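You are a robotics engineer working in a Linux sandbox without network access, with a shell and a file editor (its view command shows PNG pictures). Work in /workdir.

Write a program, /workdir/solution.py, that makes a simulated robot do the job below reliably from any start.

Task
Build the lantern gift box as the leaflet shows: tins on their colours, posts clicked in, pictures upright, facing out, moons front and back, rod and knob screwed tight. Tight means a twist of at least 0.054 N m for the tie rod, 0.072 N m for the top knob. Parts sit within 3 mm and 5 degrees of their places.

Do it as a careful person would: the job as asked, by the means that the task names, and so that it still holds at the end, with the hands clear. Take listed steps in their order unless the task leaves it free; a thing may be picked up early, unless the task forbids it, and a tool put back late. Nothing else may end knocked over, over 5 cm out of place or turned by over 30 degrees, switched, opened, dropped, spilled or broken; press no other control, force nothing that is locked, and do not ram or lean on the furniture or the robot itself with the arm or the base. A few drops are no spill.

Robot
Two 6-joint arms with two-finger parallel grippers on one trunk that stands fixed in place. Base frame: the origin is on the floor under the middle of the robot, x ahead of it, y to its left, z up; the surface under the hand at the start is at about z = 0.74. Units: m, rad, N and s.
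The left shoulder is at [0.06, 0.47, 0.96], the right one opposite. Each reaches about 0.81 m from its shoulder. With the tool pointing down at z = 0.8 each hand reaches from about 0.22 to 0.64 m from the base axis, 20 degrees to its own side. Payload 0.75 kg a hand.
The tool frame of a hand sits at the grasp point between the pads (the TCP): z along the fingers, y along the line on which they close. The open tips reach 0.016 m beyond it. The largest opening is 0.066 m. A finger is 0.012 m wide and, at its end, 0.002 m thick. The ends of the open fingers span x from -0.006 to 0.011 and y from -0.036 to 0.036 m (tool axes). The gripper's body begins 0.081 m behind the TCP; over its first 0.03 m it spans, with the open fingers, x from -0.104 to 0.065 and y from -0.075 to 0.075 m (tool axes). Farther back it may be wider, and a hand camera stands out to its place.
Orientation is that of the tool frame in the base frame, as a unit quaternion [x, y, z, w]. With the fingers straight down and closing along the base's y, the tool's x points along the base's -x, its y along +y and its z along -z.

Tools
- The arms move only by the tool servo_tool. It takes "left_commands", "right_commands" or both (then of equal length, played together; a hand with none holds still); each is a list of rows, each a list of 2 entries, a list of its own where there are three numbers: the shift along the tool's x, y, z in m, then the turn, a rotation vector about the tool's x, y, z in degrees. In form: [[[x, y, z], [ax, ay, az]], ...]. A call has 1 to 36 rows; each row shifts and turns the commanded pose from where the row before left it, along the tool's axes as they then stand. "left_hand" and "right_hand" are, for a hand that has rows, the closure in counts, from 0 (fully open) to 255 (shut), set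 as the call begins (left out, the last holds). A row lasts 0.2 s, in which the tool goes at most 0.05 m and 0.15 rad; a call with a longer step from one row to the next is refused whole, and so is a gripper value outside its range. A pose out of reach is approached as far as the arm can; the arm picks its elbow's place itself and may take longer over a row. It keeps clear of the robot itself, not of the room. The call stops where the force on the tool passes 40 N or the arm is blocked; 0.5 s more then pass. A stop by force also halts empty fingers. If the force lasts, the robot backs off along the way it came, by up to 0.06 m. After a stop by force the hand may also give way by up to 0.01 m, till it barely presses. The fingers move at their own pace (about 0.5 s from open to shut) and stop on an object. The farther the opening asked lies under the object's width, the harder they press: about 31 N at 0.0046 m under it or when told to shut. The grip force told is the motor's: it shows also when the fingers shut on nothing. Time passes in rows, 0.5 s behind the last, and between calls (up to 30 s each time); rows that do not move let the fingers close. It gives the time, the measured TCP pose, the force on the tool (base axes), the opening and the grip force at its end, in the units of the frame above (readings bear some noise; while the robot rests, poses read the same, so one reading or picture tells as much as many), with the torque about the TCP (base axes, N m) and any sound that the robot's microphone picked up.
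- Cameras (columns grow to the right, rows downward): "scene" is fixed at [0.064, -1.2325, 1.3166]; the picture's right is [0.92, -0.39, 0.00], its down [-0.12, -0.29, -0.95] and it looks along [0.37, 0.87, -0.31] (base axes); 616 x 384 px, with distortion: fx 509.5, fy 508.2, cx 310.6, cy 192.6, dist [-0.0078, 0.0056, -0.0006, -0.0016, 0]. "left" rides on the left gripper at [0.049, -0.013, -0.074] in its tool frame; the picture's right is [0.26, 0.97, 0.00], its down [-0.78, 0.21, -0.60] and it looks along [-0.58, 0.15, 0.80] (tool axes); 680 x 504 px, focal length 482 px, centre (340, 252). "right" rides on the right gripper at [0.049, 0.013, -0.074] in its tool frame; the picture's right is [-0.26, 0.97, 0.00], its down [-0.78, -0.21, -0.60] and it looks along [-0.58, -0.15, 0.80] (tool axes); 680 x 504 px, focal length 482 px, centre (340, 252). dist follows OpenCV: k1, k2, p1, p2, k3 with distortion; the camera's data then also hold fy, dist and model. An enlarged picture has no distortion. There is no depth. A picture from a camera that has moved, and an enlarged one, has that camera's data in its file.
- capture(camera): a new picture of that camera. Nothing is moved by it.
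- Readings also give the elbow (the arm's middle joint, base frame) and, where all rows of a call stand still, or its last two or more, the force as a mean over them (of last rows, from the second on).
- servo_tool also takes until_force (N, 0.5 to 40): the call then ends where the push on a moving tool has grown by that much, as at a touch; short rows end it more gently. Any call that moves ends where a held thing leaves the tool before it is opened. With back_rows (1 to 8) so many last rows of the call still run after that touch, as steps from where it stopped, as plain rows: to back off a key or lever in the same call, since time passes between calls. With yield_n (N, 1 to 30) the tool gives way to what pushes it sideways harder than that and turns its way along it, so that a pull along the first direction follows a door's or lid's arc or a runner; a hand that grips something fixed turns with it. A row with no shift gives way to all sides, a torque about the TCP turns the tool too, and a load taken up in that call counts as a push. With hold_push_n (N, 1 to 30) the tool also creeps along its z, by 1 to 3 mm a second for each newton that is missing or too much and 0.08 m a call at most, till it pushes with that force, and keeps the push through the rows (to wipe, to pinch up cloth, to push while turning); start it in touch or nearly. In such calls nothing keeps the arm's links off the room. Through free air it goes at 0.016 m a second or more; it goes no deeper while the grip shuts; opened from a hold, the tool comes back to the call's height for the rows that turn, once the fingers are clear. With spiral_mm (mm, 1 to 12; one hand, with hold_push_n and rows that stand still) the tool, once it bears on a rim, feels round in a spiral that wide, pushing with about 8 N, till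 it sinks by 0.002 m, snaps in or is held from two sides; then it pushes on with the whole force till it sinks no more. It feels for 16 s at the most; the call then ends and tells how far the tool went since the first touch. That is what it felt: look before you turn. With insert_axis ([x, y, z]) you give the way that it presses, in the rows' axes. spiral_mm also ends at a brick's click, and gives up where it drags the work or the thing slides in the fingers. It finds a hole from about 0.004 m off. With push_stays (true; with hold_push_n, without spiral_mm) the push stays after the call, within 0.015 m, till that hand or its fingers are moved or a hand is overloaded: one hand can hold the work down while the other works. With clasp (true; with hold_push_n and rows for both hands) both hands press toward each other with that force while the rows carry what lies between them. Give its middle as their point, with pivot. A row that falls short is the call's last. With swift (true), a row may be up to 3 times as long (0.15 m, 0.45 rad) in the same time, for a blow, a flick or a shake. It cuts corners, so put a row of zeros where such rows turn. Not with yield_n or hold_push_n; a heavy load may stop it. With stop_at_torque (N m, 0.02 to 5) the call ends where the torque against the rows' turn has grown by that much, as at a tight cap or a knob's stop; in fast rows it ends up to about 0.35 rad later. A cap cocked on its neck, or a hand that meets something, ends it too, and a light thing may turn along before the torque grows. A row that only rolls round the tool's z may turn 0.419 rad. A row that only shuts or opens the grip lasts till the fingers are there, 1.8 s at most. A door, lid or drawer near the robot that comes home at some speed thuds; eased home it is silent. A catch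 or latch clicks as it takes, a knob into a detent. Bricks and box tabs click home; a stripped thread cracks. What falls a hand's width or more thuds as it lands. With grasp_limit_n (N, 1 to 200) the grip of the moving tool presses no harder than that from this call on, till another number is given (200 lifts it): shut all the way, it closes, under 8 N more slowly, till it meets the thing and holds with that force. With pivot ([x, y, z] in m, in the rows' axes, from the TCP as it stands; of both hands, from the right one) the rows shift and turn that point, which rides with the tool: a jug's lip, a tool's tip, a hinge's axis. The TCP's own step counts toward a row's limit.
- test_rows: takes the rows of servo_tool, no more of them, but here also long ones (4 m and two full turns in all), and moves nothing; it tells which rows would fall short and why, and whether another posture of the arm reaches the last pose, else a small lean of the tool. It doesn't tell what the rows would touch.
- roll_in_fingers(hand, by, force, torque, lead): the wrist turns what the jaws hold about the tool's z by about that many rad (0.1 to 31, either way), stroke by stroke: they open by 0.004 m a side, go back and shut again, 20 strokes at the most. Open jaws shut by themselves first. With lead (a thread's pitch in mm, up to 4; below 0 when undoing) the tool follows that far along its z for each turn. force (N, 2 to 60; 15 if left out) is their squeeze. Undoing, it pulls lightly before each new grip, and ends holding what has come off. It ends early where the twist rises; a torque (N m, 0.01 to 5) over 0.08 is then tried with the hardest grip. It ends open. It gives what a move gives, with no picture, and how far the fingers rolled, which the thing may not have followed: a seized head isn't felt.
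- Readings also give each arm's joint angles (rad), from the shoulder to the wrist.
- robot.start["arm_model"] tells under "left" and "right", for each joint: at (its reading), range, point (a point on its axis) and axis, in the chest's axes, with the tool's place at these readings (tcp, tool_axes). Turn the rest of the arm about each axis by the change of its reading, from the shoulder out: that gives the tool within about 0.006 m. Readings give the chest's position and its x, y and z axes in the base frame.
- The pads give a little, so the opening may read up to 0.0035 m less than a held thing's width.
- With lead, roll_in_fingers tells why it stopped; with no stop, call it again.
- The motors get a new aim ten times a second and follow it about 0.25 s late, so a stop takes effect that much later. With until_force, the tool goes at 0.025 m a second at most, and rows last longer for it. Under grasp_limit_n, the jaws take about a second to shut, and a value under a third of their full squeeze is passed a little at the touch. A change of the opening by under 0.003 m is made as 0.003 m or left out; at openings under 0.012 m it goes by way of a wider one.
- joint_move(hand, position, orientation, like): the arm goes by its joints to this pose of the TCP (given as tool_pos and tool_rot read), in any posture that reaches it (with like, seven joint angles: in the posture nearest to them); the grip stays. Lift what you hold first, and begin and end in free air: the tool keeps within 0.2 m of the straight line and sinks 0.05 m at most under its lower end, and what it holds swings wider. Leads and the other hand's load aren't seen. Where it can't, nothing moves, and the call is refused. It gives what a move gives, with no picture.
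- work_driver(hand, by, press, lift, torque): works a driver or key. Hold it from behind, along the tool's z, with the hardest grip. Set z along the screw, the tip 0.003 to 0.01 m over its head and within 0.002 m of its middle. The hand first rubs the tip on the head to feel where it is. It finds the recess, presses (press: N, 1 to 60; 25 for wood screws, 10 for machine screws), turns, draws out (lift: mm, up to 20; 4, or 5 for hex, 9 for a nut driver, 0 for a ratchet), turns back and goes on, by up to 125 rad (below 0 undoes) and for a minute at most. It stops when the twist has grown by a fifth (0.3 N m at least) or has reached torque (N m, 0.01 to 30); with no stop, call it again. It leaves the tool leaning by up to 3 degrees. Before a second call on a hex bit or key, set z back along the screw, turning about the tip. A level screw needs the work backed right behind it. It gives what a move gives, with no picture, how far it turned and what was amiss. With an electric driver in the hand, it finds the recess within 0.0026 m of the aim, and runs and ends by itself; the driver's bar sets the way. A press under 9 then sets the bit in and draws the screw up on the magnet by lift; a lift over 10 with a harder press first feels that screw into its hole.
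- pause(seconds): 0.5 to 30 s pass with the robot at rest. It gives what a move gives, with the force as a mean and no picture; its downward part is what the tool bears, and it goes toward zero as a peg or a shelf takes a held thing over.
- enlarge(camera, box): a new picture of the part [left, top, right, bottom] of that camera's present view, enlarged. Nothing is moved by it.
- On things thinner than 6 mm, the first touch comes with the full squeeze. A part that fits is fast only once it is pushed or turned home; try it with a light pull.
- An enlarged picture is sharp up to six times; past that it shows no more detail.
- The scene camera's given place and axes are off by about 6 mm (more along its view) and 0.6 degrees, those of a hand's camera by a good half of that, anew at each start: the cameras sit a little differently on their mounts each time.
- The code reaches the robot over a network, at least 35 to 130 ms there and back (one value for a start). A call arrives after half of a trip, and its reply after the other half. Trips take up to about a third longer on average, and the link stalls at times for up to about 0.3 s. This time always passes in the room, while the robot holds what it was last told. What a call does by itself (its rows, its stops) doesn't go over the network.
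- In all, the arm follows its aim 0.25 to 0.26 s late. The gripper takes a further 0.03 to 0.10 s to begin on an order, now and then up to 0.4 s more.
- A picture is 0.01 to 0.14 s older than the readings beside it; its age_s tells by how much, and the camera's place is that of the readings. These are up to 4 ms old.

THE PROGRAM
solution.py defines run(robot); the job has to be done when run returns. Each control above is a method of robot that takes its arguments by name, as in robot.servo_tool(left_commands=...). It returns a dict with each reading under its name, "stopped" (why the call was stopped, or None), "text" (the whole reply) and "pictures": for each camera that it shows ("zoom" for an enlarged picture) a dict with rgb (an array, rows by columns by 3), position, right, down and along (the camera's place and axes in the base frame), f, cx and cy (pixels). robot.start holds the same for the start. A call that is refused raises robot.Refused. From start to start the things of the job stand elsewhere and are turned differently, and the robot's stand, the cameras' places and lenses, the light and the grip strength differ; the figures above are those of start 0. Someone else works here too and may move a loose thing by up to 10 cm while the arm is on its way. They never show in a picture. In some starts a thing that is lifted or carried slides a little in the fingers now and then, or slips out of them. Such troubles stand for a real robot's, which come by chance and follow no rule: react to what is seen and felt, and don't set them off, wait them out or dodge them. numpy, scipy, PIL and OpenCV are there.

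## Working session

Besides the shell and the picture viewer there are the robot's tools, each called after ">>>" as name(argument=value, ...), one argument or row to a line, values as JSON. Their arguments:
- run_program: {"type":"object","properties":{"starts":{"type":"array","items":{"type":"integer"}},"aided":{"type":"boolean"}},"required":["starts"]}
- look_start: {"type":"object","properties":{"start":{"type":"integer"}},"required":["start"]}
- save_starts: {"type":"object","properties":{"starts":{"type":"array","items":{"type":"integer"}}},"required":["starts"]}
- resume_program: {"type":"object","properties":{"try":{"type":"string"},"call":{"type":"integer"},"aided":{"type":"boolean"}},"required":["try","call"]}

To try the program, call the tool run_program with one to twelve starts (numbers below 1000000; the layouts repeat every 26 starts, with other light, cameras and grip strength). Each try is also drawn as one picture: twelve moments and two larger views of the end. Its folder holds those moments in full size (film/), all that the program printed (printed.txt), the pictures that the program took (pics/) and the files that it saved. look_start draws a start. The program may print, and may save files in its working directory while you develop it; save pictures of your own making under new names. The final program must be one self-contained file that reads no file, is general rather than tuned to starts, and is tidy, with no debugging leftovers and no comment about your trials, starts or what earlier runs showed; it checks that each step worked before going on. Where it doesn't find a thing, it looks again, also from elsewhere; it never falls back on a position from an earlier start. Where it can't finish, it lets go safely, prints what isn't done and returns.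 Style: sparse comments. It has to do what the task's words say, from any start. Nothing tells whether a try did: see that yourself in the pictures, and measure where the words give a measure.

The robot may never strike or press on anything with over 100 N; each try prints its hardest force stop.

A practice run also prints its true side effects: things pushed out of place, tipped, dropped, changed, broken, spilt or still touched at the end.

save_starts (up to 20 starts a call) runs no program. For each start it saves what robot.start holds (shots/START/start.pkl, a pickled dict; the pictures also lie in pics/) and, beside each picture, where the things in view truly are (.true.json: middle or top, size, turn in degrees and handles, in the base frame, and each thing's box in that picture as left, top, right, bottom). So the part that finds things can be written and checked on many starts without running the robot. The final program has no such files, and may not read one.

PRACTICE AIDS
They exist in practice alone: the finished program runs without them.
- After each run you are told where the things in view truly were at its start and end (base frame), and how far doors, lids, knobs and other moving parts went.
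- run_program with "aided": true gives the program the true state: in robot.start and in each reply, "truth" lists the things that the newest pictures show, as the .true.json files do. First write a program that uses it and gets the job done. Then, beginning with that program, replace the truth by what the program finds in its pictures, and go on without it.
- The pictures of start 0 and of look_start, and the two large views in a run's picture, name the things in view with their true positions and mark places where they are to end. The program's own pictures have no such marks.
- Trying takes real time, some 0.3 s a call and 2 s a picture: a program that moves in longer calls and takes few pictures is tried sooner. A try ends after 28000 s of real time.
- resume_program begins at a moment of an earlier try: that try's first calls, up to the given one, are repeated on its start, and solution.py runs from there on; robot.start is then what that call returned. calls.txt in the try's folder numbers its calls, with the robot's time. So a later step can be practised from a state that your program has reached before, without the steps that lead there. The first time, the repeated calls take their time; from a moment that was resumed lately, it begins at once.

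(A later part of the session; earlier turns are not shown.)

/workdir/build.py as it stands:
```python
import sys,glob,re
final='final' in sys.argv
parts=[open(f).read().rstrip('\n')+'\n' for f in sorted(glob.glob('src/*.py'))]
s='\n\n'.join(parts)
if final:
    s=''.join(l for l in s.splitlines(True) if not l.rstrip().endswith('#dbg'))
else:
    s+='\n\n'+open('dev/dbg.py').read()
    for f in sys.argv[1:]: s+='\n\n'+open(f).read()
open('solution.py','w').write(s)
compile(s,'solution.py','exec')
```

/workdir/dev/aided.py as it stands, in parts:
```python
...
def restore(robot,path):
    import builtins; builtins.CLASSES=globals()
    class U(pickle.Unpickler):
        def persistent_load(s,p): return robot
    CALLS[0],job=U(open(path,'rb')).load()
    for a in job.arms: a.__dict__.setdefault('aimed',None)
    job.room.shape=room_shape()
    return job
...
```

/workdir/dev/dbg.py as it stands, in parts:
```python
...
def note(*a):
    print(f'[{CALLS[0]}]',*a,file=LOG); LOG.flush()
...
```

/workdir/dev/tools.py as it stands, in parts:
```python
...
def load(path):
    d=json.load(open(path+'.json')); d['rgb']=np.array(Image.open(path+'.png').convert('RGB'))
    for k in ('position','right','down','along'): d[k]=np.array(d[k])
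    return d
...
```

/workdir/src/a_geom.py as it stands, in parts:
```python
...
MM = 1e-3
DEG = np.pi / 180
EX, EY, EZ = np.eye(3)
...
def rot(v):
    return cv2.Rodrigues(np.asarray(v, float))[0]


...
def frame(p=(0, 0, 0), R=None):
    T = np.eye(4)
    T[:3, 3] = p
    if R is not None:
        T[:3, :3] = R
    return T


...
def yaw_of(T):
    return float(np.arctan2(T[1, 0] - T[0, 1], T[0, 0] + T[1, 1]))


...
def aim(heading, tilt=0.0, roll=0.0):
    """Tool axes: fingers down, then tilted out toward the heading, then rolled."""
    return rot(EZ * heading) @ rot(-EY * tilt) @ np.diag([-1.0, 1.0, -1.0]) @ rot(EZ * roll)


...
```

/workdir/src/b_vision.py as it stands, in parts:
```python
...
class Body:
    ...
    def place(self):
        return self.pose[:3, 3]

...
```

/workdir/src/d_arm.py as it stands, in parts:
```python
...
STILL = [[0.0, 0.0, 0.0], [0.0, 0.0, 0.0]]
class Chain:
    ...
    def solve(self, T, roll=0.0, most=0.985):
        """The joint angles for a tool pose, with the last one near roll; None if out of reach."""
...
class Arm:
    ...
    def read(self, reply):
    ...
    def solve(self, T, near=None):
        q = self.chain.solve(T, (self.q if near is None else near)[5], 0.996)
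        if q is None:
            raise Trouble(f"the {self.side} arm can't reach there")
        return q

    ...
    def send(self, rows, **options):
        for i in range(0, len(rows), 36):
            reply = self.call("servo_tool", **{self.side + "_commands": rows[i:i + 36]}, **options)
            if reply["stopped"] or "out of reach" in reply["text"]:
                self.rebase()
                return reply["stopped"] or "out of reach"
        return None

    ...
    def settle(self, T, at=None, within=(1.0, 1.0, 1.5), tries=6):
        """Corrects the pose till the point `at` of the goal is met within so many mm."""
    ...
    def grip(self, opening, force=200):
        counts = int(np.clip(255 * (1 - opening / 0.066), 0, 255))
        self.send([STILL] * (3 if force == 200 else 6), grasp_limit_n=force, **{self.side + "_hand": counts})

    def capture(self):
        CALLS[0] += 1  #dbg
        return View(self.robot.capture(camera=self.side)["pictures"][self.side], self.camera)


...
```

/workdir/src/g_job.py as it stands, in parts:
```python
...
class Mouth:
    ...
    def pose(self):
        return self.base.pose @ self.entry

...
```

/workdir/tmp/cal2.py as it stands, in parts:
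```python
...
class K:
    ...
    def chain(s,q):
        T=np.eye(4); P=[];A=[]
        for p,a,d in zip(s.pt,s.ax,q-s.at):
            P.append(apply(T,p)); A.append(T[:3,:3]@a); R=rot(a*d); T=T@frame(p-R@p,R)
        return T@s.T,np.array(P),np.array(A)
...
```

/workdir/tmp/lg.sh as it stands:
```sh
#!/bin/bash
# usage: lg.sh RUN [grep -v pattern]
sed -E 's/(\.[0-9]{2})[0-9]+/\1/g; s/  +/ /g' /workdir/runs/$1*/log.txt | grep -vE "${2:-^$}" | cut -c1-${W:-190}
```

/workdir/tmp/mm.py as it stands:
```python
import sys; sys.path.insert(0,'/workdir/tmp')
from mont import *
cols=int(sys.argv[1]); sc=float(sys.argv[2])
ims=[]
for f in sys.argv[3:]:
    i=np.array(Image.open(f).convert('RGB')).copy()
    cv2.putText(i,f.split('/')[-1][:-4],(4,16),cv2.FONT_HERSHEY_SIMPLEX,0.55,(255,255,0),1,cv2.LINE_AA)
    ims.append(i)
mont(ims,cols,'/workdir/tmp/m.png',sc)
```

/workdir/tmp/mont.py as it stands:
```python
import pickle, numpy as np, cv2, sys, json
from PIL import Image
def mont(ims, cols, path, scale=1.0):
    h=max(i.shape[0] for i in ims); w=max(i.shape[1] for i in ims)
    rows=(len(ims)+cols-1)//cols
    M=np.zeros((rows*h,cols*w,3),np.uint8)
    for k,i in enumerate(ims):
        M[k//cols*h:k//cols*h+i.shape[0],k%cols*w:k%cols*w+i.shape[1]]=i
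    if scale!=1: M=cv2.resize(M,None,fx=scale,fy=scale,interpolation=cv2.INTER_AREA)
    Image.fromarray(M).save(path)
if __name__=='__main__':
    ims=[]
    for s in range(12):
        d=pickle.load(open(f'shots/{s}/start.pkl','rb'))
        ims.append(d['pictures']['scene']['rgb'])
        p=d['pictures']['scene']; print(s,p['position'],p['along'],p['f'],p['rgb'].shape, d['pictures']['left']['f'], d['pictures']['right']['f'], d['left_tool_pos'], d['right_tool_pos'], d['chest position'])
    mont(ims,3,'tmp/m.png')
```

View /workdir/tmp/m.png

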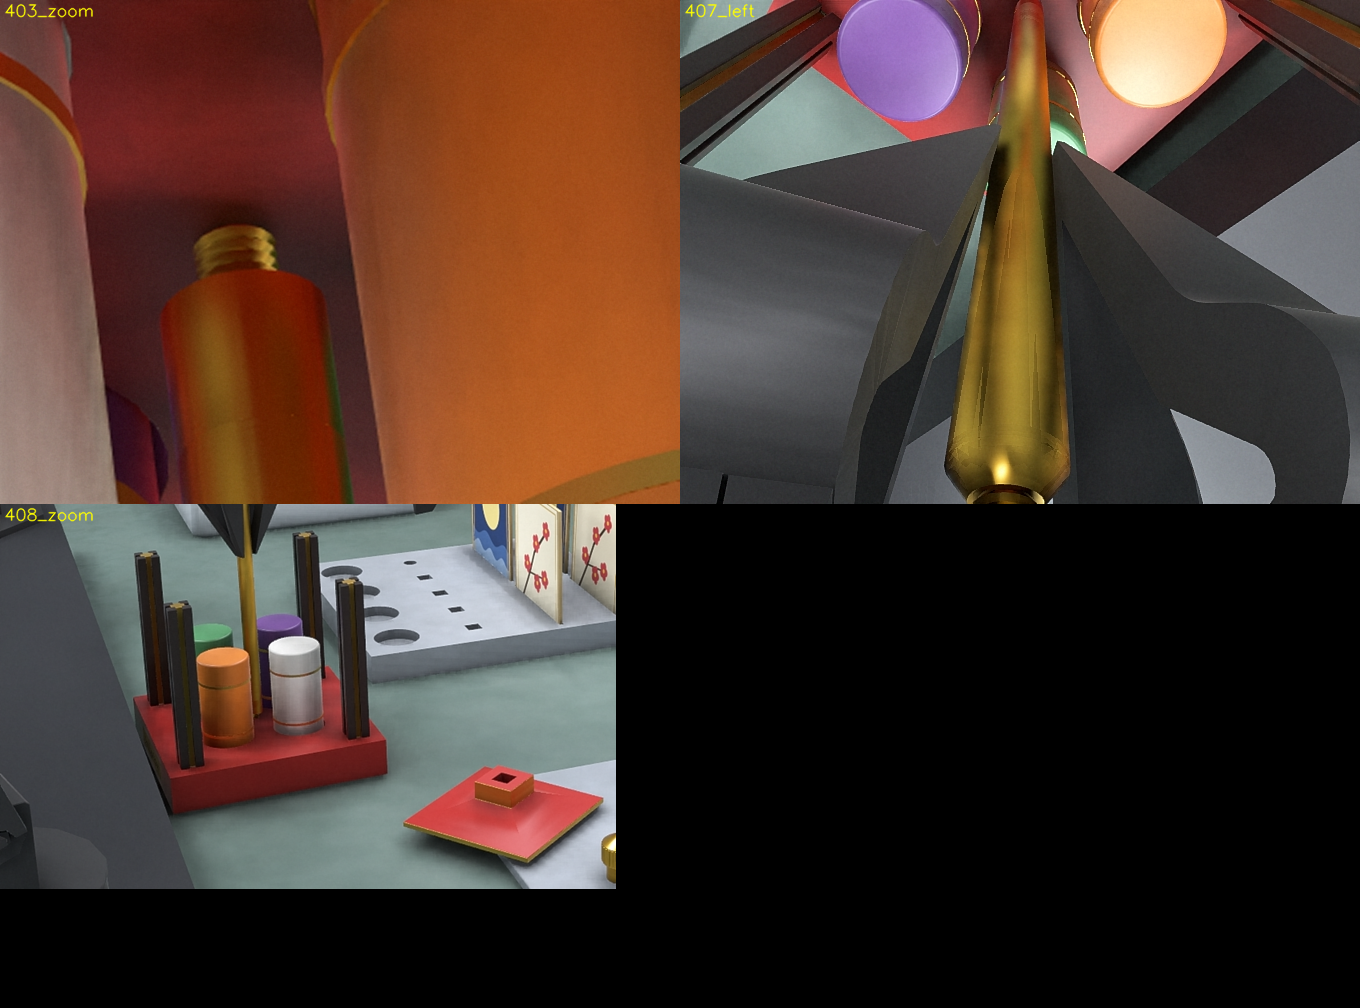

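>>> resume_program(
  try="026_start0",
  call=352,
  aided=true,
)

```text
start 0: the program ran to its end; ended at 871 s after 21 calls; force stops 0; side effects: none; picture: runs/028_start0/film.png
truly, at the start (base frame, m): lantern base middle [0.548, -0.011, 0.76], turned -102.0 degrees; tea tin middle [0.447, 0.213, 0.799], turned -90.0 degrees; tea tin middle [0.447, 0.349, 0.799], turned -90.0 degrees; tea tin middle [0.447, 0.145, 0.799], turned -90.0 degrees; tea tin middle [0.447, 0.281, 0.799], turned -90.0 degrees; moon panel middle [0.602, 0.316, 0.815], turned -90.0 degrees; blossom panel middle [0.602, 0.18, 0.815], turned -90.0 degrees; moon panel middle [0.665, 0.316, 0.815], turned -90.0 degrees; blossom panel middle [0.665, 0.18, 0.815], turned -90.0 degrees; large roof middle [0.635, -0.305, 0.775], turned -91.0 degrees; small roof middle [0.428, -0.205, 0.766], turned 127.0 degrees; corner post middle [0.522, 0.3, 0.825], turned -90.0 degrees; corner post middle [0.522, 0.248, 0.825], turned -90.0 degrees; corner post middle [0.522, 0.196, 0.825], turned -90.0 degrees; corner post middle [0.522, 0.144, 0.825], turned -90.0 degrees; tie rod middle [0.522, 0.352, 0.852], turned -90.0 degrees
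truly, at the end (base frame, m): lantern base middle [0.285, 0.002, 0.76], turned -88.0 degrees; tea tin middle [0.256, 0.03, 0.8], turned -132.0 degrees; tea tin middle [0.257, -0.029, 0.8], turned -91.0 degrees; tea tin middle [0.315, -0.026, 0.8], turned -132.0 degrees; tea tin middle [0.314, 0.031, 0.8], turned -134.0 degrees; moon panel middle [0.602, 0.316, 0.815], turned -90.0 degrees; blossom panel middle [0.602, 0.18, 0.815], turned -90.0 degrees; moon panel middle [0.665, 0.316, 0.815], turned -90.0 degrees; blossom panel middle [0.665, 0.18, 0.815], turned -90.0 degrees; large roof middle [0.635, -0.305, 0.775], turned -91.0 degrees; small roof middle [0.428, -0.205, 0.766], turned 127.0 degrees; corner post middle [0.221, -0.066, 0.83], turned 92.0 degrees; corner post middle [0.353, -0.062, 0.83], turned 91.0 degrees; corner post middle [0.217, 0.066, 0.83], turned -89.0 degrees; corner post middle [0.349, 0.069, 0.83], turned -89.0 degrees; tie rod middle [0.285, 0.002, 0.884], turned 68.0 degrees
```

```bash
cd /workdir && W=300 tmp/lg.sh 028; python tmp/mm.py 4 0.5 runs/028_start0/pics/*zoom.png
```

```text
[353] left roll_in_fingers fingers rolled: 0.50 | strokes: 1
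[353] 700.2 [-0.03, -0.07, 0.1] [-0.9, 3.0, -1.0] 0.01 dz [ -0.38 -1.61 186.71] -0.14 [64.43 36.15 61.25 -0.24 82.91 36.89]
[354] [([0.28, 0.00, 0.88], -102.0, 0)]
[356] left roll_in_fingers fingers rolled: 0.99 | strokes: 1
[356] 707.8 [-0.04, -0.04, 0.09] [-1.9, 7.2, -0.3] 0.01 dz [ -0.6 -1.15 186.6 ] -0.25 [ 64.47 36.26 61.07 -0.36 83.25 -20.23]
[357] [([0.28, 0.00, 0.88], -159.0, 0)]
[359] left roll_in_fingers fingers rolled: 2.00 | strokes: 2
[359] 716.0 [-0.08, 0.01, 0.08] [-1.0, 4.6, 0.4] 0.01 dz [ -1.13 -1.94 186.54] -0.30 [ 64.47 36.31 61. -0.14 83.15 -134.94]
[360] [([0.28, 0.00, 0.88], 86.0, 0)]
[362] left roll_in_fingers STOP the arm has no room for the strokes fingers rolled: 0.05 | strokes: 3 | stopped: the arm has no room for the strokes
[362] 738.6 [0.07, 0.18, 0.02] [3.5, -7.0, 4.2] 0.01 dz [ -0.38 0.42 186.28] -0.57 [ 64.48 36.37 60.95 -0.65 83.71 -177.52]
[363] [([0.28, 0.00, 0.88], 85.0, 0)]
[365] left roll_in_fingers STOP the arm has no room for the strokes fingers rolled: 0.05 | strokes: 3 | stopped: the arm has no room for the strokes
[365] 759.8 [-0.23, 0.08, 0.01] [-2.7, 7.1, 0.5] 0.01 dz [ -0.88 0.58 186.44] -0.41 [ 64.73 36.27 61.09 -1.17 83.67 -177.74]
[366] [([0.28, 0.00, 0.88], 84.0, 0)]
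[368] left roll_in_fingers STOP the twist at the wrist rose to the torque asked for fingers rolled: 0.27 | strokes: 2 | stopped: the twist at the wrist rose to the torque asked for
[368] 801.3 [-0.04, -0.03, 0.08] [-0.2, 1.9, -0.1] 0.05 dz [ -1.89 1.77 184.94] -1.91 [ 64.99 36.37 61.23 -1.73 83.92 -171.32]
[369] [([0.28, 0.00, 0.88], 69.0, 0)]
[371] left roll_in_fingers fingers rolled: 0.05 | strokes: 3
[371] 870.9 [-0.08, -0.09, -0.01] [-3.6, 5.9, -0.5] 0.06 dz [ -3. 1.78 170.22] -16.63 [ 65.34 37.28 62.48 -2.38 82.35 -177.74]
[372] [([0.28, 0.00, 0.88], 68.0, 0)]
```

View /workdir/tmp/m.png

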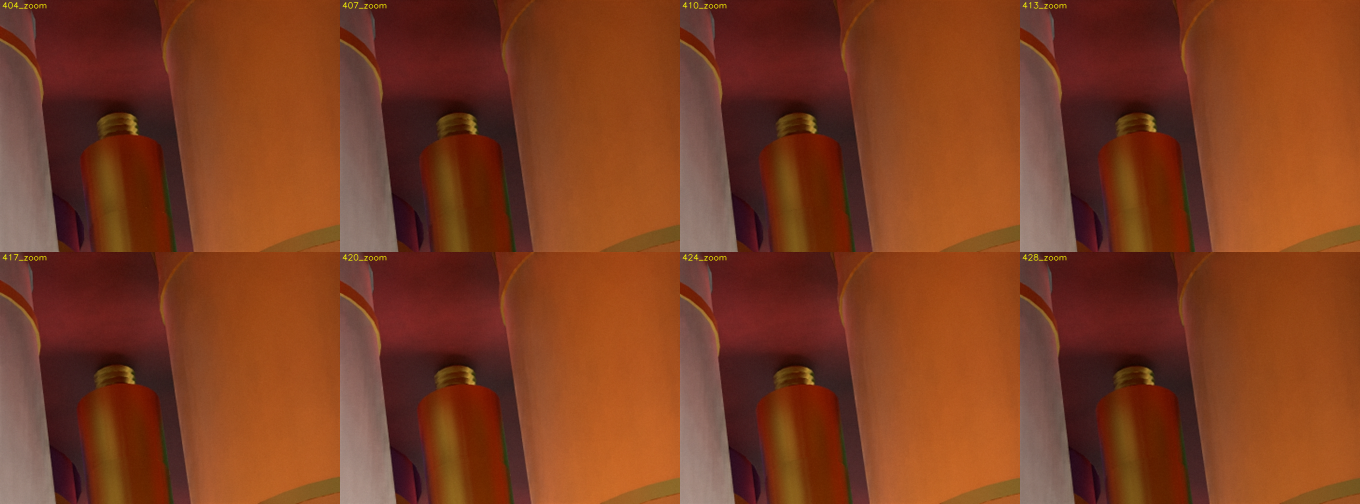

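```bash
cd /workdir && grep "tie rod\|\[0.28" runs/028_start0/log.txt | head -20; grep -n "roll_in" -A0 runs/028_start0/calls.txt; python - <<'EOF'
import pickle
s=pickle.load(open('/workdir/shots/0/start.pkl','rb'))
print(s['arm_model']['left'])
EOF
```

```text
[354] [([0.285, 0.002, 0.885], -102.0, 0)]
[357] [([0.285, 0.002, 0.885], -159.0, 0)]
[360] [([0.285, 0.001, 0.884], 86.0, 0)]
[363] [([0.285, 0.001, 0.884], 85.0, 0)]
[366] [([0.285, 0.002, 0.884], 84.0, 0)]
[369] [([0.285, 0.002, 0.884], 69.0, 0)]
[372] [([0.285, 0.002, 0.884], 68.0, 0)]
353:353 700.2 s roll_in_fingers
--
356:356 707.8 s roll_in_fingers
--
359:359 716.0 s roll_in_fingers
--
362:362 738.6 s roll_in_fingers
--
365:365 759.8 s roll_in_fingers
--
368:368 801.3 s roll_in_fingers
--
371:371 870.9 s roll_in_fingers
{'at': [0.67911, 0.01815, 0.0, 1.63468, 0.0, 1.50884, 0.67701], 'range': [[-3.05433, 3.05433], [-1.81514, 1.22173], [0.0, 0.0], [0.03491, 3.10669], [-3.05433, 3.05433], [-1.8326, 2.19911], [-3.05433, 3.05433]], 'point': [[0.06, 0.47, -0.048], [0.06, 0.47, 0.0], [0.06, 0.47, 0.0], [0.1106, 0.4292, 0.2989], [0.2657, 0.304, 0.2825], [0.3432, 0.2414, 0.2742], [0.3416, 0.2427, 0.1695]], 'axis': [[0.0, 0.0, -1.0], [0.6281, 0.7781, 0.0], [0.0, 0.0, 0.0], [0.6281, 0.7781, 0.0], [-0.7755, 0.626, 0.0821], [0.6281, 0.7781, 0.0001], [0.0157, -0.0128, 0.9998]], 'slides': [False, False, False, False, False, False, False], 'tcp': [0.3402, 0.2439, 0.0745], 'tool_axes': [[-0.9999, 0.0013, 0.0149], [0.0014, 0.9999, 0.0127], [-0.0149, 0.0128, -0.9998]]}
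```

```bash
cd /workdir && cat > dev/e8.py <<'EOF'
def rod_truth(robot):
    r=robot.capture(camera='right'); CALLS[0]+=1
    return [(str(t['centre']),t['yaw'],t['tilt']) for t in r['truth'] if t['name'] in('tie rod','lantern base')]
def run(robot):
    job=restore(robot,'/workdir/runs/026_start0/on.pkl'); arm=job.left; rod=job.rod
    def roll(a,lead=0,step=.4,**k):
        n=int(abs(a)/step)+1
        rows=[[[0,0,lead*MM*a/n/2/np.pi],[0,0,a/n/DEG]]]*n
        arm.send(rows+[STILL]*3,**k)
        arm.command=arm.chain.solve(arm.chain.pose(arm.command)@frame(EZ*lead*MM*a/2/np.pi,rot(EZ*a)),arm.command[5]-a) if False else arm.command
        arm.q7-=a
        r=arm.reply
        note('roll',round(a,2),'lag x1000',round((arm.reading[5]-arm.q7)*1000,1),r['left_torque'],r['left_wrist_force'],r['left_grasp_force'],r['left_opening'],(arm.pose[:3,3]-job.base.place)/MM,round(arm.q[5]/DEG))
    arm.q7=arm.command[5]
    for k in range(8):
        a=arm.q7+2.8
        if k<3: roll(a,1.5)
        else:
            for j in range(8): roll(a/8,1.5)
        note(rod_truth(robot))
        if k==5: break
        arm.grip(.022); roll(-5.6); arm.grip(0)
    robot.enlarge(camera='right',box=[305,215,350,260]); CALLS[0]+=1
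EOF
python build.py dev/aided.py dev/e8.py
```

```text
(no output)
```

>>> resume_program(
  try="026_start0",
  call=352,
  aided=true,
)

```text
start 0: the program ran to its end; ended at 784 s after 49 calls; force stops 0; side effects: lb rod is still touched; picture: runs/029_start0/film.png
truly, at the start (base frame, m): lantern base middle [0.548, -0.011, 0.76], turned -102.0 degrees; tea tin middle [0.447, 0.213, 0.799], turned -90.0 degrees; tea tin middle [0.447, 0.349, 0.799], turned -90.0 degrees; tea tin middle [0.447, 0.145, 0.799], turned -90.0 degrees; tea tin middle [0.447, 0.281, 0.799], turned -90.0 degrees; moon panel middle [0.602, 0.316, 0.815], turned -90.0 degrees; blossom panel middle [0.602, 0.18, 0.815], turned -90.0 degrees; moon panel middle [0.665, 0.316, 0.815], turned -90.0 degrees; blossom panel middle [0.665, 0.18, 0.815], turned -90.0 degrees; large roof middle [0.635, -0.305, 0.775], turned -91.0 degrees; small roof middle [0.428, -0.205, 0.766], turned 127.0 degrees; corner post middle [0.522, 0.3, 0.825], turned -90.0 degrees; corner post middle [0.522, 0.248, 0.825], turned -90.0 degrees; corner post middle [0.522, 0.196, 0.825], turned -90.0 degrees; corner post middle [0.522, 0.144, 0.825], turned -90.0 degrees; tie rod middle [0.522, 0.352, 0.852], turned -90.0 degrees
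truly, at the end (base frame, m): lantern base middle [0.285, 0.001, 0.76], turned -89.0 degrees; tea tin middle [0.256, 0.029, 0.8], turned -132.0 degrees; tea tin middle [0.258, -0.03, 0.8], turned -91.0 degrees; tea tin middle [0.315, -0.027, 0.8], turned -132.0 degrees; tea tin middle [0.314, 0.03, 0.8], turned -134.0 degrees; moon panel middle [0.602, 0.316, 0.815], turned -90.0 degrees; blossom panel middle [0.602, 0.18, 0.815], turned -90.0 degrees; moon panel middle [0.665, 0.316, 0.815], turned -90.0 degrees; blossom panel middle [0.665, 0.18, 0.815], turned -90.0 degrees; large roof middle [0.635, -0.305, 0.775], turned -91.0 degrees; small roof middle [0.428, -0.205, 0.766], turned 127.0 degrees; corner post middle [0.221, -0.067, 0.83], turned 92.0 degrees; corner post middle [0.353, -0.063, 0.83], turned 91.0 degrees; corner post middle [0.218, 0.065, 0.83], turned -89.0 degrees; corner post middle [0.35, 0.069, 0.83], turned -89.0 degrees; tie rod middle [0.285, 0.001, 0.88], turned -107.0 degrees
```

```bash
cd /workdir && cat runs/029*/log.txt | cut -c1-200
```

```text
[353] roll 3.99 lag x1000 4.0 [0.11, 0.18, 0.12] [-0.9, 4.6, 2.2] 31.1 0.0107 [ -0.97   0.06 186.31] -163
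[354] [('[0.285, 0.001, 0.761]', -88.0, 0), ('[0.285, 0.001, 0.884]', 58.0, 0)]
[356] roll -5.6 lag x1000 -9.0 [0.08, -0.01, -0.09] [0.3, 2.6, 1.2] 0.0 0.0218 [ -0.57  -3.11 186.3 ] 157
[358] roll 5.6 lag x1000 6.0 [0.05, 0.13, 0.08] [2.9, -2.8, 2.8] 30.9 0.0107 [  1.83  -2.52 185.24] -163
[359] [('[0.285, 0.001, 0.76]', -88.0, 0), ('[0.285, 0.001, 0.883]', 95.0, 0)]
[361] roll -5.6 lag x1000 -9.1 [0.06, -0.04, -0.13] [0.3, 1.5, 0.1] 0.2 0.0215 [ -0.02  -2.71 184.67] 157
[363] roll 5.6 lag x1000 2.0 [0.07, 0.06, 0.1] [1.2, -2.3, 3.9] 31.3 0.0107 [  1.64  -2.16 183.5 ] -163
[364] [('[0.285, 0.001, 0.76]', -88.0, 0), ('[0.285, 0.001, 0.882]', 136.0, 0)]
[366] roll -5.6 lag x1000 -10.9 [0.09, 0.01, -0.11] [2.4, -5.6, 0.6] 0.1 0.0218 [  0.21  -3.82 182.35] 157
[368] roll 0.7 lag x1000 2.9 [0.09, -0.02, 0.09] [2.6, -6.4, 5.1] 31.3 0.0107 [ -1.71  -3.16 182.04] 118
[369] roll 0.7 lag x1000 1.1 [0.07, -0.02, 0.11] [2.2, -4.2, 6.4] 31.3 0.0107 [ -2.98  -1.8  182.17] 78
[370] roll 0.7 lag x1000 5.1 [0.04, -0.03, 0.08] [-1.2, 3.4, 4.3] 31.2 0.0107 [ -2.58  -1.16 182.44] 38
[371] roll 0.7 lag x1000 2.1 [0.07, 0.16, 0.09] [-2.0, 5.0, 3.4] 31.6 0.0107 [ -0.82   0.28 182.35] -2
[372] roll 0.7 lag x1000 2.3 [0.09, -0.13, 0.05] [-0.7, 5.2, 1.7] 30.8 0.0107 [  1.07   0.58 182.21] -43
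[373] roll 0.7 lag x1000 4.0 [-0.17, -0.18, 0.11] [-4.6, 9.8, 0.2] 31.2 0.0107 [  2.79   0.6  181.4 ] -83
[374] roll 0.7 lag x1000 5.6 [0.13, -0.04, 0.08] [3.1, -5.2, 5.2] 31.2 0.0107 [  3.24  -1.42 181.38] -123
[375] roll 0.7 lag x1000 11.0 [0.12, 0.1, 0.08] [3.6, -5.0, 3.1] 31.3 0.0107 [  2.15  -2.95 181.39] -162
[376] [('[0.285, 0.001, 0.76]', -88.0, 0), ('[0.285, 0.001, 0.882]', 178.0, 0)]
[378] roll -5.6 lag x1000 -9.0 [-0.01, 0.02, -0.1] [0.4, 0.8, 1.6] 0.1 0.0218 [ -0.68  -2.31 179.36] 157
[380] roll 0.7 lag x1000 0.9 [-0.12, -0.13, 0.13] [-1.9, 3.3, -0.7] 31.5 0.0107 [ -0.58  -2.18 179.55] 118
[381] roll 0.7 lag x1000 4.9 [0.03, 0.07, 0.09] [1.9, -5.0, 6.3] 31.1 0.0107 [ -1.37  -1.44 179.24] 78
[382] roll 0.7 lag x1000 7.3 [0.03, 0.12, 0.1] [1.6, -0.3, 3.3] 30.7 0.0107 [ -1.16  -0.48 179.41] 38
[383] roll 0.7 lag x1000 9.0 [0.11, 0.22, 0.14] [-0.4, 2.4, 2.5] 31.1 0.0107 [ -0.66   0.32 179.28] -2
[384] roll 0.7 lag x1000 5.1 [-0.07, 0.02, 0.12] [-0.9, 1.3, 2.5] 31.1 0.0107 [  0.51   0.3  178.99] -42
[385] roll 0.7 lag x1000 5.1 [0.02, -0.13, 0.09] [-1.3, 6.6, 0.0] 30.9 0.0107 [  1.53   0.01 179.01] -82
[386] roll 0.7 lag x1000 5.9 [0.02, -0.08, 0.07] [-0.8, 5.0, 0.4] 30.9 0.0107 [  1.57  -1.05 178.96] -123
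[387] roll 0.7 lag x1000 7.1 [-0.08, -0.04, 0.11] [0.7, -0.2, 0.0] 31.0 0.0107 [  1.07  -1.95 178.7 ] -163
[388] [('[0.285, 0.001, 0.76]', -88.0, 0), ('[0.285, 0.001, 0.881]', -146.0, 0)]
[390] roll -5.6 lag x1000 -4.1 [-0.06, 0.06, -0.11] [-0.4, 3.5, 0.3] 0.1 0.0218 [ -0.6   -2.24 179.1 ] 158
[392] roll 0.7 lag x1000 5.1 [-0.08, -0.09, 0.12] [-1.9, 4.8, -0.2] 31.4 0.0107 [ -1.05  -2.37 179.25] 118
[393] roll 0.7 lag x1000 1.0 [-0.12, -0.2, 0.12] [-1.4, 3.9, 1.6] 30.7 0.0107 [ -1.26  -1.72 179.08] 78
[394] roll 0.7 lag x1000 8.7 [0.1, 0.04, 0.11] [2.2, -1.5, 4.9] 30.6 0.0107 [ -1.18  -1.02 179.1 ] 38
[395] roll 0.7 lag x1000 8.9 [0.09, 0.18, 0.16] [0.7, 0.7, 5.4] 31.2 0.0107 [ -0.56  -0.4  179.08] -2
[396] roll 0.7 lag x1000 8.8 [-0.06, -0.04, 0.1] [0.0, 3.9, 2.1] 30.7 0.0107 [  0.45  -0.17 178.91] -42
[397] roll 0.7 lag x1000 9.0 [-0.04, -0.1, 0.09] [-0.3, 3.0, 2.4] 31.1 0.0107 [  1.29  -0.34 178.45] -82
[398] roll 0.7 lag x1000 7.0 [0.12, 0.0, 0.06] [3.3, -5.3, 5.9] 30.7 0.0107 [  1.62  -1.4  178.12] -122
[399] roll 0.7 lag x1000 3.9 [0.09, 0.0, 0.13] [-0.3, 1.3, 0.5] 30.8 0.0107 [  0.98  -2.07 178.1 ] -163
[400] [('[0.285, 0.001, 0.76]', -89.0, 0), ('[0.285, 0.001, 0.88]', -107.0, 0)]
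```

```bash
cd /workdir && cat > dev/e8.py <<'EOF'
def rod_truth(robot):
    r=robot.capture(camera='right'); CALLS[0]+=1
    return [(str(t['centre']),t['yaw'],t['tilt']) for t in r['truth'] if t['name'] in('tie rod','lantern base')]
def run(robot):
    job=restore(robot,'/workdir/runs/026_start0/on.pkl'); arm=job.left; rod=job.rod; CALLS[0]=400
    arm.read(robot.start)
    def roll(a,lead=0,step=.4,**k):
        n=int(abs(a)/step)+1
        rows=[[[0,0,lead*MM*a/n/2/np.pi],[0,0,a/n/DEG]]]*n
        arm.send(rows+[STILL]*3,**k)
        arm.q7-=a
        r=arm.reply
        note('roll',round(a,2),'lag x1000',round((arm.reading[5]-arm.q7)*1000,1),r['left_torque'],r['left_wrist_force'],r['left_grasp_force'],r['left_opening'],(arm.pose[:3,3]-job.base.place)/MM,round(arm.q[5]/DEG))
    arm.q7=-2.8
    for k in range(3):
        arm.grip(.022); roll(-5.6); arm.grip(0)
        for j in range(8):
            roll(.7,1.2)
            if k or j%2: note(rod_truth(robot))
    note(arm.reply['text'])
    robot.enlarge(camera='right',box=[305,215,350,260]); CALLS[0]+=1
EOF
python build.py dev/aided.py dev/e8.py
```

```text
(no output)
```

>>> resume_program(
  try="029_start0",
  call=400,
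  aided=true,
)

```text
start 0: the program ran to its end; ended at 847 s after 54 calls; force stops 0; side effects: none; picture: runs/030_start0/film.png
truly, at the start (base frame, m): lantern base middle [0.548, -0.011, 0.76], turned -102.0 degrees; tea tin middle [0.447, 0.213, 0.799], turned -90.0 degrees; tea tin middle [0.447, 0.349, 0.799], turned -90.0 degrees; tea tin middle [0.447, 0.145, 0.799], turned -90.0 degrees; tea tin middle [0.447, 0.281, 0.799], turned -90.0 degrees; moon panel middle [0.602, 0.316, 0.815], turned -90.0 degrees; blossom panel middle [0.602, 0.18, 0.815], turned -90.0 degrees; moon panel middle [0.665, 0.316, 0.815], turned -90.0 degrees; blossom panel middle [0.665, 0.18, 0.815], turned -90.0 degrees; large roof middle [0.635, -0.305, 0.775], turned -91.0 degrees; small roof middle [0.428, -0.205, 0.766], turned 127.0 degrees; corner post middle [0.522, 0.3, 0.825], turned -90.0 degrees; corner post middle [0.522, 0.248, 0.825], turned -90.0 degrees; corner post middle [0.522, 0.196, 0.825], turned -90.0 degrees; corner post middle [0.522, 0.144, 0.825], turned -90.0 degrees; tie rod middle [0.522, 0.352, 0.852], turned -90.0 degrees
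truly, at the end (base frame, m): lantern base middle [0.317, 0.026, 0.76], turned -60.0 degrees; tea tin middle [0.278, 0.036, 0.8], turned -104.0 degrees; tea tin middle [0.307, -0.013, 0.8], turned -70.0 degrees; tea tin middle [0.357, 0.015, 0.8], turned -105.0 degrees; tea tin middle [0.328, 0.066, 0.8], turned -113.0 degrees; moon panel middle [0.602, 0.316, 0.815], turned -90.0 degrees; blossom panel middle [0.602, 0.18, 0.815], turned -90.0 degrees; moon panel middle [0.665, 0.316, 0.815], turned -90.0 degrees; blossom panel middle [0.665, 0.18, 0.815], turned -90.0 degrees; large roof middle [0.635, -0.305, 0.775], turned -91.0 degrees; small roof middle [0.428, -0.205, 0.766], turned 127.0 degrees; corner post middle [0.293, -0.064, 0.83], turned 120.0 degrees; corner post middle [0.408, 0.002, 0.83], turned 119.0 degrees; corner post middle [0.227, 0.05, 0.83], turned -61.0 degrees; corner post middle [0.342, 0.116, 0.83], turned -60.0 degrees; tie rod middle [0.317, 0.026, 0.879], turned -45.0 degrees
```

```bash
cd /workdir && cat runs/030*/log.txt | cut -c1-200
```

```text
[402] roll -5.6 lag x1000 -6.0 [0.05, -0.04, -0.07] [1.3, -1.8, 1.0] 0.2 0.0218 [  0.31  -2.87 176.94] 158
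[404] roll 0.7 lag x1000 8.0 [-0.16, -0.14, 0.08] [-2.2, 4.7, 0.2] 30.7 0.0107 [ -1.21  -2.6  176.95] 118
[405] roll 0.7 lag x1000 11.7 [-0.23, -0.02, 0.12] [-2.7, 9.0, 1.3] 31.0 0.0107 [ -1.95  -1.71 176.84] 78
[406] [('[0.285, 0.001, 0.76]', -89.0, 0), ('[0.286, 0.001, 0.88]', 175.0, 0)]
[407] roll 0.7 lag x1000 5.1 [-0.02, 0.04, 0.11] [-0.5, 3.1, 2.4] 31.0 0.0107 [ -1.84  -0.69 176.98] 38
[408] roll 0.7 lag x1000 9.8 [-0.13, -0.07, 0.09] [-3.9, 9.2, -0.7] 30.6 0.0107 [ -0.68   0.25 176.8 ] -2
[409] [('[0.285, 0.001, 0.761]', -89.0, 0), ('[0.285, 0.001, 0.879]', 96.0, 0)]
[410] roll 0.7 lag x1000 7.0 [0.07, -0.16, 0.08] [-0.3, 5.7, 1.8] 31.3 0.0107 [  0.84   0.66 176.45] -42
[411] roll 0.7 lag x1000 10.9 [-0.03, -0.1, 0.09] [-1.8, 7.3, 0.2] 30.7 0.0107 [  1.77  -0.03 176.16] -82
[412] [('[0.285, 0.001, 0.76]', -89.0, 0), ('[0.285, 0.001, 0.879]', 17.0, 0)]
[413] roll 0.7 lag x1000 11.1 [0.12, -0.06, 0.1] [1.5, -1.3, 2.2] 31.3 0.0107 [  1.98  -1.36 175.94] -122
[414] roll 0.7 lag x1000 14.0 [-0.1, 0.02, 0.17] [-2.1, 5.4, 0.2] 30.8 0.0107 [  1.16  -2.26 176.02] -162
[415] [('[0.285, 0.001, 0.76]', -89.0, 0), ('[0.285, 0.001, 0.879]', -62.0, 0)]
[417] roll -5.6 lag x1000 0.7 [0.0, 0.06, -0.1] [1.0, 0.4, 0.1] 0.1 0.0218 [ -0.34  -3.17 176.31] 158
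[419] roll 0.7 lag x1000 10.0 [-0.16, 0.06, 0.09] [-1.3, 2.3, 0.1] 31.1 0.0092 [ -3.48  -5.52 176.23] 118
[420] [('[0.285, 0.001, 0.76]', -89.0, 0), ('[0.285, 0.001, 0.879]', -74.0, 0)]
[421] roll 0.7 lag x1000 11.9 [-0.11, -0.07, 0.21] [-2.0, -0.5, 5.2] 31.4 0.0063 [ -9.4   -4.56 176.38] 78
[422] [('[0.285, 0.001, 0.761]', -89.0, 0), ('[0.286, 0.0, 0.879]', -74.0, 0)]
[423] roll 0.7 lag x1000 15.9 [0.03, -0.01, 0.29] [-5.8, 6.0, 6.6] 30.6 0.0041 [-11.63  -4.23 179.83] 38
[424] [('[0.286, 0.0, 0.764]', -89.0, 3), ('[0.286, -0.006, 0.883]', -74.0, 3)]
[425] roll 0.7 lag x1000 14.0 [-0.21, -0.28, 0.16] [-7.2, 9.1, 4.1] 27.4 0.0 [ -9.68  -4.51 181.46] -2
[426] [('[0.282, -0.006, 0.769]', -85.0, 5), ('[0.284, -0.017, 0.886]', -71.0, 5)]
[427] roll 0.7 lag x1000 8.9 [-0.31, 0.25, 0.16] [3.0, -0.1, 5.6] 24.6 0.0 [  7.12   0.03 179.87] -42
[428] [('[0.284, -0.008, 0.767]', -87.0, 4), ('[0.284, -0.017, 0.885]', -72.0, 5)]
[429]     left servo_tool STOP stopped in row 4 (left hand): the held thing left the tool; the commanded pose is now the measured one 
[429] roll 0.7 lag x1000 12.1 [0.2, 0.25, 0.05] [1.1, 0.3, -0.9] 24.0 0.0 [ 14.85   2.54 179.18] -82
[430] [('[0.293, -0.018, 0.767]', -96.0, 5), ('[0.283, -0.017, 0.885]', -81.0, 5)]
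[431] roll 0.7 lag x1000 28.2 [0.14, 0.17, 0.23] [1.2, -0.7, -1.0] 24.2 0.0 [ 19.73   4.29 179.44] -121
[432] [('[0.292, -0.018, 0.769]', -96.0, 6), ('[0.28, -0.017, 0.886]', -81.0, 6)]
[433] roll 0.7 lag x1000 25.0 [-0.01, 0.3, 0.23] [1.5, 2.2, -0.4] 24.1 0.0 [ 22.17   6.65 179.51] -162
[434] [('[0.294, -0.018, 0.761]', -95.0, 0), ('[0.293, -0.018, 0.879]', -80.0, 0)]
[436] roll -5.6 lag x1000 10.0 [0.18, 0.29, -0.11] [7.4, -5.4, 4.5] 0.1 0.0211 [ 28.99   5.62 187.08] 158
[438] roll 0.7 lag x1000 24.0 [0.12, 0.29, -0.03] [5.2, -0.3, 2.2] 23.0 0.0 [ 24.9    5.38 183.22] 119
[439] [('[0.314, 0.027, 0.774]', -61.0, 7), ('[0.301, 0.033, 0.891]', -46.0, 7)]
[440] roll 0.7 lag x1000 15.2 [0.08, 0.08, 0.01] [0.0, 1.0, 0.2] 23.4 0.0 [ 15.58   0.91 182.  ] 79
[441] [('[0.317, 0.027, 0.765]', -60.0, 3), ('[0.313, 0.033, 0.883]', -45.0, 3)]
[442] roll 0.7 lag x1000 26.0 [-0.08, 0.0, 0.07] [0.0, -0.3, 1.5] 23.6 0.0 [  9.01  -1.54 181.65] 39
[443] [('[0.317, 0.026, 0.76]', -60.0, 0), ('[0.317, 0.026, 0.879]', -45.0, 0)]
[444] roll 0.7 lag x1000 20.6 [0.07, 0.01, 0.06] [1.5, -3.5, 2.0] 23.3 0.0 [  9.9   -0.87 181.4 ] -1
[445] [('[0.317, 0.026, 0.76]', -60.0, 0), ('[0.317, 0.026, 0.879]', -45.0, 0)]
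[446] roll 0.7 lag x1000 32.8 [-0.03, -0.33, 0.27] [-3.8, 0.2, 2.7] 23.6 0.0 [  1.23  -2.85 180.76] -41
[447] [('[0.318, 0.025, 0.764]', -60.0, 3), ('[0.321, 0.021, 0.882]', -45.0, 3)]
[448] roll 0.7 lag x1000 19.3 [0.04, -0.08, 0.11] [-0.1, -1.4, 0.8] 23.3 0.0 [  9.9   -0.09 180.26] -82
[449] [('[0.317, 0.026, 0.76]', -60.0, 0), ('[0.317, 0.026, 0.879]', -45.0, 0)]
[450] roll 0.7 lag x1000 28.1 [-0.09, -0.32, 0.25] [-2.6, -1.1, 2.7] 23.3 0.0 [  1.25  -2.88 179.91] -121
[451] [('[0.318, 0.026, 0.763]', -60.0, 2), ('[0.32, 0.022, 0.881]', -45.0, 2)]
[452] roll 0.7 lag x1000 23.1 [0.05, -0.04, 0.06] [-1.8, 4.0, 0.1] 23.6 0.0 [  8.41   0.36 179.87] -162
[453] [('[0.317, 0.026, 0.76]', -60.0, 0), ('[0.317, 0.026, 0.879]', -45.0, 0)]
[453] time: 847.1
left_tool_pos: [0.2946, 0.0038, 0.9229]
left_tool_rot: [0.932, -0.362, 0.001, -0.002]
left_wrist_force: [-1.8, 4.0, 0.1]
left_mean force: [-1.6, 2.0, 0.43]
left_torque: [0.05, -0.04, 0.06]
left_opening: 0.0
left_grasp_force: 23.6
left_joint angles: [1.107, 0.632, 0.0, 1.086, -0.003, 1.422, -2.777]
left_elbow: [0.1607, 0.269, 1.1669]
right_tool_pos: [0.2794, -0.258, 0.9288]
right_tool_rot: [0.765, -0.609, -0.167, -0.127]
right_wrist_force: [0.9, 0.0, -0.1]
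right_mean force: [-0.06, 0.06, -0.01]
right_torque: [-0.01, -0.02, -0.03]
right_opening: 0.0655
right_grasp_force: 0.1
right_joint angles: [0.506, -0.141, 0.0, 2.251, 0.497, 0.977, -1.562]
right_elbow: [0.0749, -0.4623, 1.265]
left joints allow a turn about the tool's z of: [0.175, -5.76]
chest position: [-0.0, 0.0, 0.9601]
chest axes: [[1.0, 0.0, 0.0], [0.0, 1.0, 0.0], [0.0, 0.0, 1.0]]
```

```bash
cd /workdir && cat > dev/e8.py <<'EOF'
def rod_truth(robot):
    r=robot.capture(camera='right'); CALLS[0]+=1
    return [(str(t['centre']),t['yaw'],t['tilt']) for t in r['truth'] if t['name'] in('tie rod','lantern base')]
def roll(arm,a,step=.4,**k):
    n=int(abs(a)/step)+1; q=arm.q[5]
    stopped=arm.send([[[0,0,0],[0,0,a/n/DEG]]]*n+[STILL]*2,**k)
    if not stopped: arm.command=arm.command-np.r_[0,0,0,0,0,a]
    r=arm.reply
    note('roll',round(a,2),round(q-arm.q[5],2),r['left_torque'],r['left_wrist_force'],r['left_grasp_force'],r['left_opening'],(arm.pose[:3,3]-BASE[0].place)/MM,round(arm.q[5]/DEG))
    return stopped
BASE=[0]
def run(robot):
    job=restore(robot,'/workdir/runs/026_start0/on.pkl'); arm=job.left; rod=job.rod; BASE[0]=job.base
    rises=0; z=arm.pose[2,3]; turned=0
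    for k in range(16):
        q=arm.q[5]
        stopped=roll(arm,arm.reading[5]+2.85 if not rises else .5,.2 if not rises else .06,stop_at_torque=.07)
        turned+=q-arm.q[5]; note(turned,rod_truth(robot))
        rises=rises+1 if stopped else 0
        if rises==3: break
        arm.grip(.024)
        if not rises or arm.reading[5]<-2: roll(arm,arm.reading[5]-2.85)
        T=frame(np.r_[job.base.place[:2],z],aim(yaw_of(arm.pose@frame(R=aim(0).T))))
        arm.settle(T,within=(1,1,3),tries=3)
        arm.grip(0)
EOF
python build.py dev/aided.py dev/e8.py
```

```text
(no output)
```

>>> resume_program(
  try="026_start0",
  call=352,
  aided=true,
)

```text
start 0: the program ran to its end; ended at 929 s after 108 calls; force stops 0; side effects: lb rod is still touched; picture: runs/031_start0/film.png
truly, at the start (base frame, m): lantern base middle [0.548, -0.011, 0.76], turned -102.0 degrees; tea tin middle [0.447, 0.213, 0.799], turned -90.0 degrees; tea tin middle [0.447, 0.349, 0.799], turned -90.0 degrees; tea tin middle [0.447, 0.145, 0.799], turned -90.0 degrees; tea tin middle [0.447, 0.281, 0.799], turned -90.0 degrees; moon panel middle [0.602, 0.316, 0.815], turned -90.0 degrees; blossom panel middle [0.602, 0.18, 0.815], turned -90.0 degrees; moon panel middle [0.665, 0.316, 0.815], turned -90.0 degrees; blossom panel middle [0.665, 0.18, 0.815], turned -90.0 degrees; large roof middle [0.635, -0.305, 0.775], turned -91.0 degrees; small roof middle [0.428, -0.205, 0.766], turned 127.0 degrees; corner post middle [0.522, 0.3, 0.825], turned -90.0 degrees; corner post middle [0.522, 0.248, 0.825], turned -90.0 degrees; corner post middle [0.522, 0.196, 0.825], turned -90.0 degrees; corner post middle [0.522, 0.144, 0.825], turned -90.0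 degrees; tie rod middle [0.522, 0.352, 0.852], turned -90.0 degrees
truly, at the end (base frame, m): lantern base middle [0.285, 0.003, 0.76], turned -140.0 degrees; tea tin middle [0.288, 0.044, 0.8], turned 178.0 degrees; tea tin middle [0.244, 0.007, 0.8], turned -142.0 degrees; tea tin middle [0.281, -0.039, 0.8], turned 173.0 degrees; tea tin middle [0.326, -0.001, 0.8], turned 175.0 degrees; moon panel middle [0.602, 0.316, 0.815], turned -90.0 degrees; blossom panel middle [0.602, 0.18, 0.815], turned -90.0 degrees; moon panel middle [0.665, 0.316, 0.815], turned -90.0 degrees; blossom panel middle [0.665, 0.18, 0.815], turned -90.0 degrees; large roof middle [0.635, -0.305, 0.775], turned -91.0 degrees; small roof middle [0.428, -0.205, 0.766], turned 127.0 degrees; corner post middle [0.192, 0.01, 0.83], turned 40.0 degrees; corner post middle [0.277, -0.09, 0.83], turned 39.0 degrees; corner post middle [0.293, 0.096, 0.83], turned -140.0 degrees; corner post middle [0.378, -0.005, 0.83], turned -140.0 degrees; tie rod middle [0.285, 0.002, 0.879], turned -125.0 degrees
```

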